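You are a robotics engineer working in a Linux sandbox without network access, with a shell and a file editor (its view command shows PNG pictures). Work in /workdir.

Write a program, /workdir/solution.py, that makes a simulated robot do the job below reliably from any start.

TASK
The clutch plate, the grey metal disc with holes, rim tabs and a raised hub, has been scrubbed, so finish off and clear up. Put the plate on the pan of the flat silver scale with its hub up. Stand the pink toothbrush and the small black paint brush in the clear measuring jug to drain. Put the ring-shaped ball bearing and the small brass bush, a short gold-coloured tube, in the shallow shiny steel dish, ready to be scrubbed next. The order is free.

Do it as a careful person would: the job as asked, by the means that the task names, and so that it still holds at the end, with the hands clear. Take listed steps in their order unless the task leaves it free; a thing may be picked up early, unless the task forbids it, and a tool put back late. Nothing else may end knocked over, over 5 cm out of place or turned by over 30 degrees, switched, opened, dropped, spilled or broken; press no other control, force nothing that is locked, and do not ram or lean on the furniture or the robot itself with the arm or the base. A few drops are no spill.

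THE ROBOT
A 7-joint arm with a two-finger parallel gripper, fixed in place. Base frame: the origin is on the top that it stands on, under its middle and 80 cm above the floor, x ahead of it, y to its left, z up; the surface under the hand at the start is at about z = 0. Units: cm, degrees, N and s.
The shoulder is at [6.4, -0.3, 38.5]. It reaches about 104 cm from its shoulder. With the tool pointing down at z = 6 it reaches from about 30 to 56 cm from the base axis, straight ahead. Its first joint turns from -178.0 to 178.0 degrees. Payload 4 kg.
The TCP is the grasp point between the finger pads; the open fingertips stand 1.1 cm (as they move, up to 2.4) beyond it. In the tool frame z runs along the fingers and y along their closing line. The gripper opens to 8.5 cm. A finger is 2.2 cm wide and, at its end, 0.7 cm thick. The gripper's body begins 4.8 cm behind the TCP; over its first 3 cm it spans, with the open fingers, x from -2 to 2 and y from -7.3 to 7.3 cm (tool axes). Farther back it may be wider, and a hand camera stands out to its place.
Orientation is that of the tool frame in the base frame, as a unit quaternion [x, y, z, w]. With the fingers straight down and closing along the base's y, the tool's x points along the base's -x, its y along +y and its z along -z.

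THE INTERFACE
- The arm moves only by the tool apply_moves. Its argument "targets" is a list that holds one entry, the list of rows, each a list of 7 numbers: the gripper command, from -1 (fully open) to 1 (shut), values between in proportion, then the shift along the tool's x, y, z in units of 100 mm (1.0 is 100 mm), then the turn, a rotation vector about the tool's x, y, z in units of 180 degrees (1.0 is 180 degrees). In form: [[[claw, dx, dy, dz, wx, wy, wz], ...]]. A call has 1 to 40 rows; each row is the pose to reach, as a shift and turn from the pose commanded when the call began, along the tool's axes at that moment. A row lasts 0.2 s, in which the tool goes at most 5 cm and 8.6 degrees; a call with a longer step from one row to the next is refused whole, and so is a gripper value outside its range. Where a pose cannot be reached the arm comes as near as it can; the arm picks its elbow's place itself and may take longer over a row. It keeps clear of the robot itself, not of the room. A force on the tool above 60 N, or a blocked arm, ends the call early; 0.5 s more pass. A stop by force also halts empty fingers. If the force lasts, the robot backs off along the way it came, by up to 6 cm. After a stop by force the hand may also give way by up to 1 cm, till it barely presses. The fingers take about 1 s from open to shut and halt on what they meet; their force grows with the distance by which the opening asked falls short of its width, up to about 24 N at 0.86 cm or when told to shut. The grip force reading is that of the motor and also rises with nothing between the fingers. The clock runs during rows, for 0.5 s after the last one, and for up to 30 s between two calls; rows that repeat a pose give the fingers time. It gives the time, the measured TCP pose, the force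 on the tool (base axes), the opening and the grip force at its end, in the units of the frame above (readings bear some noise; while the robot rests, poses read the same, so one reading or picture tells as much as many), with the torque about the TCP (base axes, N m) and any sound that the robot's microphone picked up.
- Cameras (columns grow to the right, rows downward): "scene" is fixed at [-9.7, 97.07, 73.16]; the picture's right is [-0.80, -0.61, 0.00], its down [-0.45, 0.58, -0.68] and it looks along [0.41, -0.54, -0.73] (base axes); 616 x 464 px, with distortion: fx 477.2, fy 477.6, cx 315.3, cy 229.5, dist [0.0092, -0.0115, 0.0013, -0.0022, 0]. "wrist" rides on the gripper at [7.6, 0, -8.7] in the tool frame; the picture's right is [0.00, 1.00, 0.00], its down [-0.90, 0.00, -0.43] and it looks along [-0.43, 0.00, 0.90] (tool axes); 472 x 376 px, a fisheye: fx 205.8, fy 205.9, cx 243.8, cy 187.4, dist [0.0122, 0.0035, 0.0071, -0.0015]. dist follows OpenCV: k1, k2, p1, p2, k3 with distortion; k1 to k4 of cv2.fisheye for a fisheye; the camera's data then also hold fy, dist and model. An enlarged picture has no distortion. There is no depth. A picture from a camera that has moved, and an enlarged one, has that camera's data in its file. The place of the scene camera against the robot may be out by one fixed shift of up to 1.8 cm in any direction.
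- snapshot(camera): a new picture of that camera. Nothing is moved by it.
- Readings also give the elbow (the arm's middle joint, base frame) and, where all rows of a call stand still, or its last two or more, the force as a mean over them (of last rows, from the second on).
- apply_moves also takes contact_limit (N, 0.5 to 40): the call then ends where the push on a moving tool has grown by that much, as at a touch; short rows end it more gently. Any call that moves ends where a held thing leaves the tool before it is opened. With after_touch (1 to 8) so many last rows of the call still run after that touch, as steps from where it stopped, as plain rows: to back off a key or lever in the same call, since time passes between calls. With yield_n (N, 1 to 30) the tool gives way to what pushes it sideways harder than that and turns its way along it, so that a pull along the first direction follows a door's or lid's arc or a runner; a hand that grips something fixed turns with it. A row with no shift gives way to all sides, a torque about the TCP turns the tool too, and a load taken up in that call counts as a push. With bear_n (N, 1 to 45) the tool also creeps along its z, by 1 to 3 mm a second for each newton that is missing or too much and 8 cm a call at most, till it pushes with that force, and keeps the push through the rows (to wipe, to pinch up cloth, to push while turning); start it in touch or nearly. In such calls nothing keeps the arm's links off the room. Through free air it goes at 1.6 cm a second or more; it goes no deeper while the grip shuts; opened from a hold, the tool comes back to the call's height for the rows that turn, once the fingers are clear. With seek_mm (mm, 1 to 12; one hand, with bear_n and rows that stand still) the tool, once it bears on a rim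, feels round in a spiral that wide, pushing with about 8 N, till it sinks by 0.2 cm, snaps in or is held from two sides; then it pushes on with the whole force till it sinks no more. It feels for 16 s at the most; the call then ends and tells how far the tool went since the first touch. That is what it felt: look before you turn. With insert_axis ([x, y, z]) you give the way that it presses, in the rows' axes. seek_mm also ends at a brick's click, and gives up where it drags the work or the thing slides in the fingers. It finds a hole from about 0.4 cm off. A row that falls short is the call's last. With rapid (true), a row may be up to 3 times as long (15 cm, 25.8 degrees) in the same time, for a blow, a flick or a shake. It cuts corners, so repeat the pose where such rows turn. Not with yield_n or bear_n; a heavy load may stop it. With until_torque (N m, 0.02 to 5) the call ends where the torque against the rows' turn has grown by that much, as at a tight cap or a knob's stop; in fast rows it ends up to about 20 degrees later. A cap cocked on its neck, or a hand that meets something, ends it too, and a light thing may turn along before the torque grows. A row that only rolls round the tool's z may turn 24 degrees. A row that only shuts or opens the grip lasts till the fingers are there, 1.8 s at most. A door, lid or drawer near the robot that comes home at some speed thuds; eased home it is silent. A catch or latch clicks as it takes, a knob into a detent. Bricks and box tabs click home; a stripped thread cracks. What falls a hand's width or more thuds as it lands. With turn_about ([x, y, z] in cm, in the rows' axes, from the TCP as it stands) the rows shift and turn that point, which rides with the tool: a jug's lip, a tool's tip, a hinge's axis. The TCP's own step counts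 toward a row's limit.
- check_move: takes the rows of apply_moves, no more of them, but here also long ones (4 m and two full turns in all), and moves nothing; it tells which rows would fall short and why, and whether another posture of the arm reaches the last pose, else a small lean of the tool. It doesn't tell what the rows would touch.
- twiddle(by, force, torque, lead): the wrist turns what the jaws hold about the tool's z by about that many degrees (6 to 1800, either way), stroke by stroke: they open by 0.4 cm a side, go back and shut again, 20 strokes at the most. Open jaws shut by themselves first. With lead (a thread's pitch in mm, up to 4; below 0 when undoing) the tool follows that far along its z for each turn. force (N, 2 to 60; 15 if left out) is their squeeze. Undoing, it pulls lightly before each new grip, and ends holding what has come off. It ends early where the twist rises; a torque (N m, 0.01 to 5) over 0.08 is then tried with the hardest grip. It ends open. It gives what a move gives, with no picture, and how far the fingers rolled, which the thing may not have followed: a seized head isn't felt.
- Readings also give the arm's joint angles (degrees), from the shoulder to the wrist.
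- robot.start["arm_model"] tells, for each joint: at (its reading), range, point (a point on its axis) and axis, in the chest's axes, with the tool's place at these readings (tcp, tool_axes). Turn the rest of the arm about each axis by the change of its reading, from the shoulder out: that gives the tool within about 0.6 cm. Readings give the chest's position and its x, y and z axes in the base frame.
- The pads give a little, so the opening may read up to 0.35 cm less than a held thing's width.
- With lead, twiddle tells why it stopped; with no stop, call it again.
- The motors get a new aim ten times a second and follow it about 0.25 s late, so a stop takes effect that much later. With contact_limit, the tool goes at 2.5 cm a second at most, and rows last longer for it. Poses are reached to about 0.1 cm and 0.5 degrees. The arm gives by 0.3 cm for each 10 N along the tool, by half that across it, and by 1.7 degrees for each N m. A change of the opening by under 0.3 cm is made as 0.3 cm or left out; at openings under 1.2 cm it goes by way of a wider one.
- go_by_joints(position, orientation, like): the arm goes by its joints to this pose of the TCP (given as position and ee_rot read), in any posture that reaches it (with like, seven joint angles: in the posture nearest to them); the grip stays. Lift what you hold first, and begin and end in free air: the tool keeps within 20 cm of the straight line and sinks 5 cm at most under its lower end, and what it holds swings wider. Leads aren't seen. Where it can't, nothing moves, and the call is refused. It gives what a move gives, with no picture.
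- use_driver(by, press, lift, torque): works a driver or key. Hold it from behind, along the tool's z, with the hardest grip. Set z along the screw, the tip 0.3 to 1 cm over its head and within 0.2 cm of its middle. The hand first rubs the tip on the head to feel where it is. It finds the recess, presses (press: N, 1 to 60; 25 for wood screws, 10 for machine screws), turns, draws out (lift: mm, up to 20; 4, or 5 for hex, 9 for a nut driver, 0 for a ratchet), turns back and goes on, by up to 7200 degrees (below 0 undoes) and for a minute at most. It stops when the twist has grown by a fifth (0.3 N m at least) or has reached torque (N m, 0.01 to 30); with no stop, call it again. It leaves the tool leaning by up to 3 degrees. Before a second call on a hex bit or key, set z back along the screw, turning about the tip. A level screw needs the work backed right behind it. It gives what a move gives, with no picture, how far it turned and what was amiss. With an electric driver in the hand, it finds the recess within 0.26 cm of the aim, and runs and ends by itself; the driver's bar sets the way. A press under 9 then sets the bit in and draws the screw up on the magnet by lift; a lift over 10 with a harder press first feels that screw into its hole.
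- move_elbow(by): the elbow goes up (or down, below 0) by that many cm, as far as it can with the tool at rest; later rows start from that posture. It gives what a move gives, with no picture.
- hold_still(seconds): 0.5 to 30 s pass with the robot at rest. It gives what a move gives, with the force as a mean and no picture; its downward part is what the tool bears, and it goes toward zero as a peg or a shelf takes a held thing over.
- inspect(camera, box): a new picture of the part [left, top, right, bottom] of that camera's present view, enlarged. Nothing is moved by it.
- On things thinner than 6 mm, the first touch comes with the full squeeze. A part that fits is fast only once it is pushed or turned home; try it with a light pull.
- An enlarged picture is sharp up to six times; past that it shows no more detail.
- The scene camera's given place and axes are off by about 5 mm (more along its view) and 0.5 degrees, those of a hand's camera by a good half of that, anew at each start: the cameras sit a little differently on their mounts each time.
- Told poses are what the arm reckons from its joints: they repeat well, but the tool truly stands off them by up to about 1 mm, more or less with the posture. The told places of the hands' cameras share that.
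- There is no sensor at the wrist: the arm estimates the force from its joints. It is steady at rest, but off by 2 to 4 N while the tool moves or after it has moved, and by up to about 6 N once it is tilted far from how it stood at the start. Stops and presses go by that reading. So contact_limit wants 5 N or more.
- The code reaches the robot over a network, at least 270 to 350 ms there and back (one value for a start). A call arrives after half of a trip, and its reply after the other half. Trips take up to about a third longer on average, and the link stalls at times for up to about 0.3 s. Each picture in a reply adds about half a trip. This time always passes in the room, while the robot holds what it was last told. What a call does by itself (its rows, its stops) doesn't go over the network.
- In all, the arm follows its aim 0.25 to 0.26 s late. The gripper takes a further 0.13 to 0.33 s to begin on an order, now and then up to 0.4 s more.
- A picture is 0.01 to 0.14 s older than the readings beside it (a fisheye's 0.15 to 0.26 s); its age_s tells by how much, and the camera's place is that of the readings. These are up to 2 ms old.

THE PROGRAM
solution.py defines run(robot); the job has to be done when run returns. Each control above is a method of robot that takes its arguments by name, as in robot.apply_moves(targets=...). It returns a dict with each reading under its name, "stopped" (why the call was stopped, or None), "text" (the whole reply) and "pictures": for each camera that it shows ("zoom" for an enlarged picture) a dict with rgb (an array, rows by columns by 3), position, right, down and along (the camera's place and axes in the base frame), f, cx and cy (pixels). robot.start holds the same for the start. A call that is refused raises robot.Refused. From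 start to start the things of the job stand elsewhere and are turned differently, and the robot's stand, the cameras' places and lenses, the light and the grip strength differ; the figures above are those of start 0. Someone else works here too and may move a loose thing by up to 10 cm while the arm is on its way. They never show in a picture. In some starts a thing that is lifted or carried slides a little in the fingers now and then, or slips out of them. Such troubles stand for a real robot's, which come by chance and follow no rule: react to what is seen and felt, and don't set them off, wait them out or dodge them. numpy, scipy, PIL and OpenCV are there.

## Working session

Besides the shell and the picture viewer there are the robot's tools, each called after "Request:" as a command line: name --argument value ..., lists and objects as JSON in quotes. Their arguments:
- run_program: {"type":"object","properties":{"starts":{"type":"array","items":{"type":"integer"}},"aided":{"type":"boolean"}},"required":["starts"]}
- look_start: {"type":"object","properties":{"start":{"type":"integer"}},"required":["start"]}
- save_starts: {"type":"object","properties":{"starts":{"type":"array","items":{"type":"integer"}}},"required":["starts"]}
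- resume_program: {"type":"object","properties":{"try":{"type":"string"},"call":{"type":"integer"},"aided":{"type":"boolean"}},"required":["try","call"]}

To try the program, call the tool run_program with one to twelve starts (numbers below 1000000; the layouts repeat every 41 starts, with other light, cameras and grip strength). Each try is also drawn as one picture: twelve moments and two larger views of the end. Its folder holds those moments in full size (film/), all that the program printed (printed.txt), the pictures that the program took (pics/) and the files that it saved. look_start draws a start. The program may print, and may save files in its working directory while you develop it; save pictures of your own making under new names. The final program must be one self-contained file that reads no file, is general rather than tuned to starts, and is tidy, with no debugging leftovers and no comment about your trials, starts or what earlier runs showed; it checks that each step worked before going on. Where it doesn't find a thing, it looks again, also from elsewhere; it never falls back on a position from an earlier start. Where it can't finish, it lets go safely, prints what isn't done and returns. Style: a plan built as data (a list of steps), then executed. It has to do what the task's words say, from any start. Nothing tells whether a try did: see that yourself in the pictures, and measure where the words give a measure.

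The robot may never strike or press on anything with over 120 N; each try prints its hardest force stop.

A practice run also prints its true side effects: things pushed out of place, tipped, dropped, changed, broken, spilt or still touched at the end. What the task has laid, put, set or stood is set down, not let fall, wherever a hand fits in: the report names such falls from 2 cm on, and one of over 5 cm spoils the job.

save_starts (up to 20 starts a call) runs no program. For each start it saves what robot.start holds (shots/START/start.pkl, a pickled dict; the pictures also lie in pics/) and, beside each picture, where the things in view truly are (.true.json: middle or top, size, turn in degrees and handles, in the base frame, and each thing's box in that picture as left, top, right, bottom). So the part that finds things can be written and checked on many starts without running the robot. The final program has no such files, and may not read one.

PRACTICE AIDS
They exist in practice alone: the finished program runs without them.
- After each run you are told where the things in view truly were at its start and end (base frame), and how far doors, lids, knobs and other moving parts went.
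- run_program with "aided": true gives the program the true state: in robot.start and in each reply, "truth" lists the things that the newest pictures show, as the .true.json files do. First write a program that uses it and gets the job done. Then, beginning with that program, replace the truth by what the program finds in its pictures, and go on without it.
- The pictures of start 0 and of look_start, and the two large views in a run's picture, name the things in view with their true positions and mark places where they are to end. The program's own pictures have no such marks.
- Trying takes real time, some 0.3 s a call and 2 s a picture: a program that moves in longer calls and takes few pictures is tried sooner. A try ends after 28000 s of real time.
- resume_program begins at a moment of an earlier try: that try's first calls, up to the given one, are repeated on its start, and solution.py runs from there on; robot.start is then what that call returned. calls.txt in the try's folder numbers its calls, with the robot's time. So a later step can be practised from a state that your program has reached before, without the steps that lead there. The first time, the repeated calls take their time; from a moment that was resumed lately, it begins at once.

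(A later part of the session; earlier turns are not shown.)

Request:
resume_program --try "040_start131" --call 162 --aided true

```text
start 131: the program ran to its end; ended at 346 s after 0 calls; force stops 0; side effects: brass bush is still touched; picture: runs/041_start131/film.png
truly, at the start (base frame, cm): clutch plate middle [45.9, 40.2, 1.7], turned -20.0 degrees; parts scale pan top [44.8, 60.0, 1.8], turned -90.0 degrees; toothbrush middle [44.1, 21.9, 0.7], turned 125.0 degrees; measuring jug middle [29.0, 6.5, 7.3], turned -90.0 degrees; oil brush middle [62.6, 32.7, 0.7], turned 98.0 degrees; ball bearing middle [27.4, 46.2, 0.8], turned -54.0 degrees; bolt dish middle [21.2, 67.1, 2.1], turned -78.0 degrees; brass bush middle [16.4, 41.9, 1.1], turned -24.0 degrees
truly, at the end (base frame, cm): clutch plate middle [45.1, 60.2, 3.5], turned -7.0 degrees; parts scale pan top [44.8, 60.0, 1.8], turned -90.0 degrees; measuring jug middle [29.0, 6.5, 7.3], turned -90.0 degrees; oil brush middle [62.6, 32.7, 0.7], turned 98.0 degrees; ball bearing middle [27.4, 46.2, 0.8], turned -54.0 degrees; bolt dish middle [21.2, 67.1, 2.1], turned -78.0 degrees; brass bush middle [20.7, 63.5, 2.5], turned -28.0 degrees; parts scale tare button middle [34.4, 54.5, 1.9], slid to -0.0 (shut 0.0, open 0.2); parts scale middle [43.0, 60.0, 0.9], turned -90.0 degrees; charging cable middle [18.4, 88.8, 1.9]; taped parcel middle [27.4, 89.4, 2.5], turned -90.0 degrees; long spanner middle [40.8, 102.0, 0.4], turned -3.0 degrees
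truly, parts that move: parts scale tare button slides from 0 (shut) to 2 (open) mm: -0 at the start, -0 to -0 on the way, -0 at the end
{'clock': 346.2, 'position': [20.57, 63.68, 5.99], 'finger_gap': 0.0, 'force': [1.0, 0.5, 0.9], 'stopped': 'stopped in row 7: the held thing left the tool; the commanded pose is now the measured one'}
clock: 346.2
position: [20.57, 63.68, 5.99]
ee_rot: [0.794, 0.607, 0.002, -0.003]
force: [1.0, 0.5, 0.9]
mean force: [1.22, 0.5, 0.7]
moment: [0.03, 0.3, 0.26]
finger_gap: 0.0
gripper_force: 19.7
joint angles: [78.8, 67.7, 4.6, 56.0, -5.2, 56.0, 0.6]
elbow: [14.1, 38.1, 54.4]
joints allow a turn about the tool's z of: [200.0, -200.0]
chest position: [0.0, 0.02, 38.47]
chest axes: [[1.0, 0.0, 0.0], [0.0, 1.0, 0.0], [0.0, 0.0, 1.0]]
stopped in row 7: the held thing left the tool; the commanded pose is now the measured one
```

```bash
cd /workdir && cp final_v3.py solution.py && md5sum solution.py runs/040_start134/solution.py runs/039_start121/solution.py && grep -c Setback runs/039_*/printed.txt runs/040_*/printed.txt
```

```text
8b4cf1ad2dc03ae33a2ec07d4f179219  solution.py
8b4cf1ad2dc03ae33a2ec07d4f179219  runs/040_start134/solution.py
8b4cf1ad2dc03ae33a2ec07d4f179219  runs/039_start121/solution.py
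runs/039_start121/printed.txt:3
runs/039_start122/printed.txt:1
runs/039_start123/printed.txt:1
runs/039_start124/printed.txt:1
runs/039_start125/printed.txt:0
runs/039_start126/printed.txt:0
runs/039_start127/printed.txt:0
runs/040_start128/printed.txt:4
runs/040_start129/printed.txt:0
runs/040_start130/printed.txt:0
runs/040_start131/printed.txt:2
runs/040_start132/printed.txt:0
runs/040_start133/printed.txt:2
runs/040_start134/printed.txt:0
```

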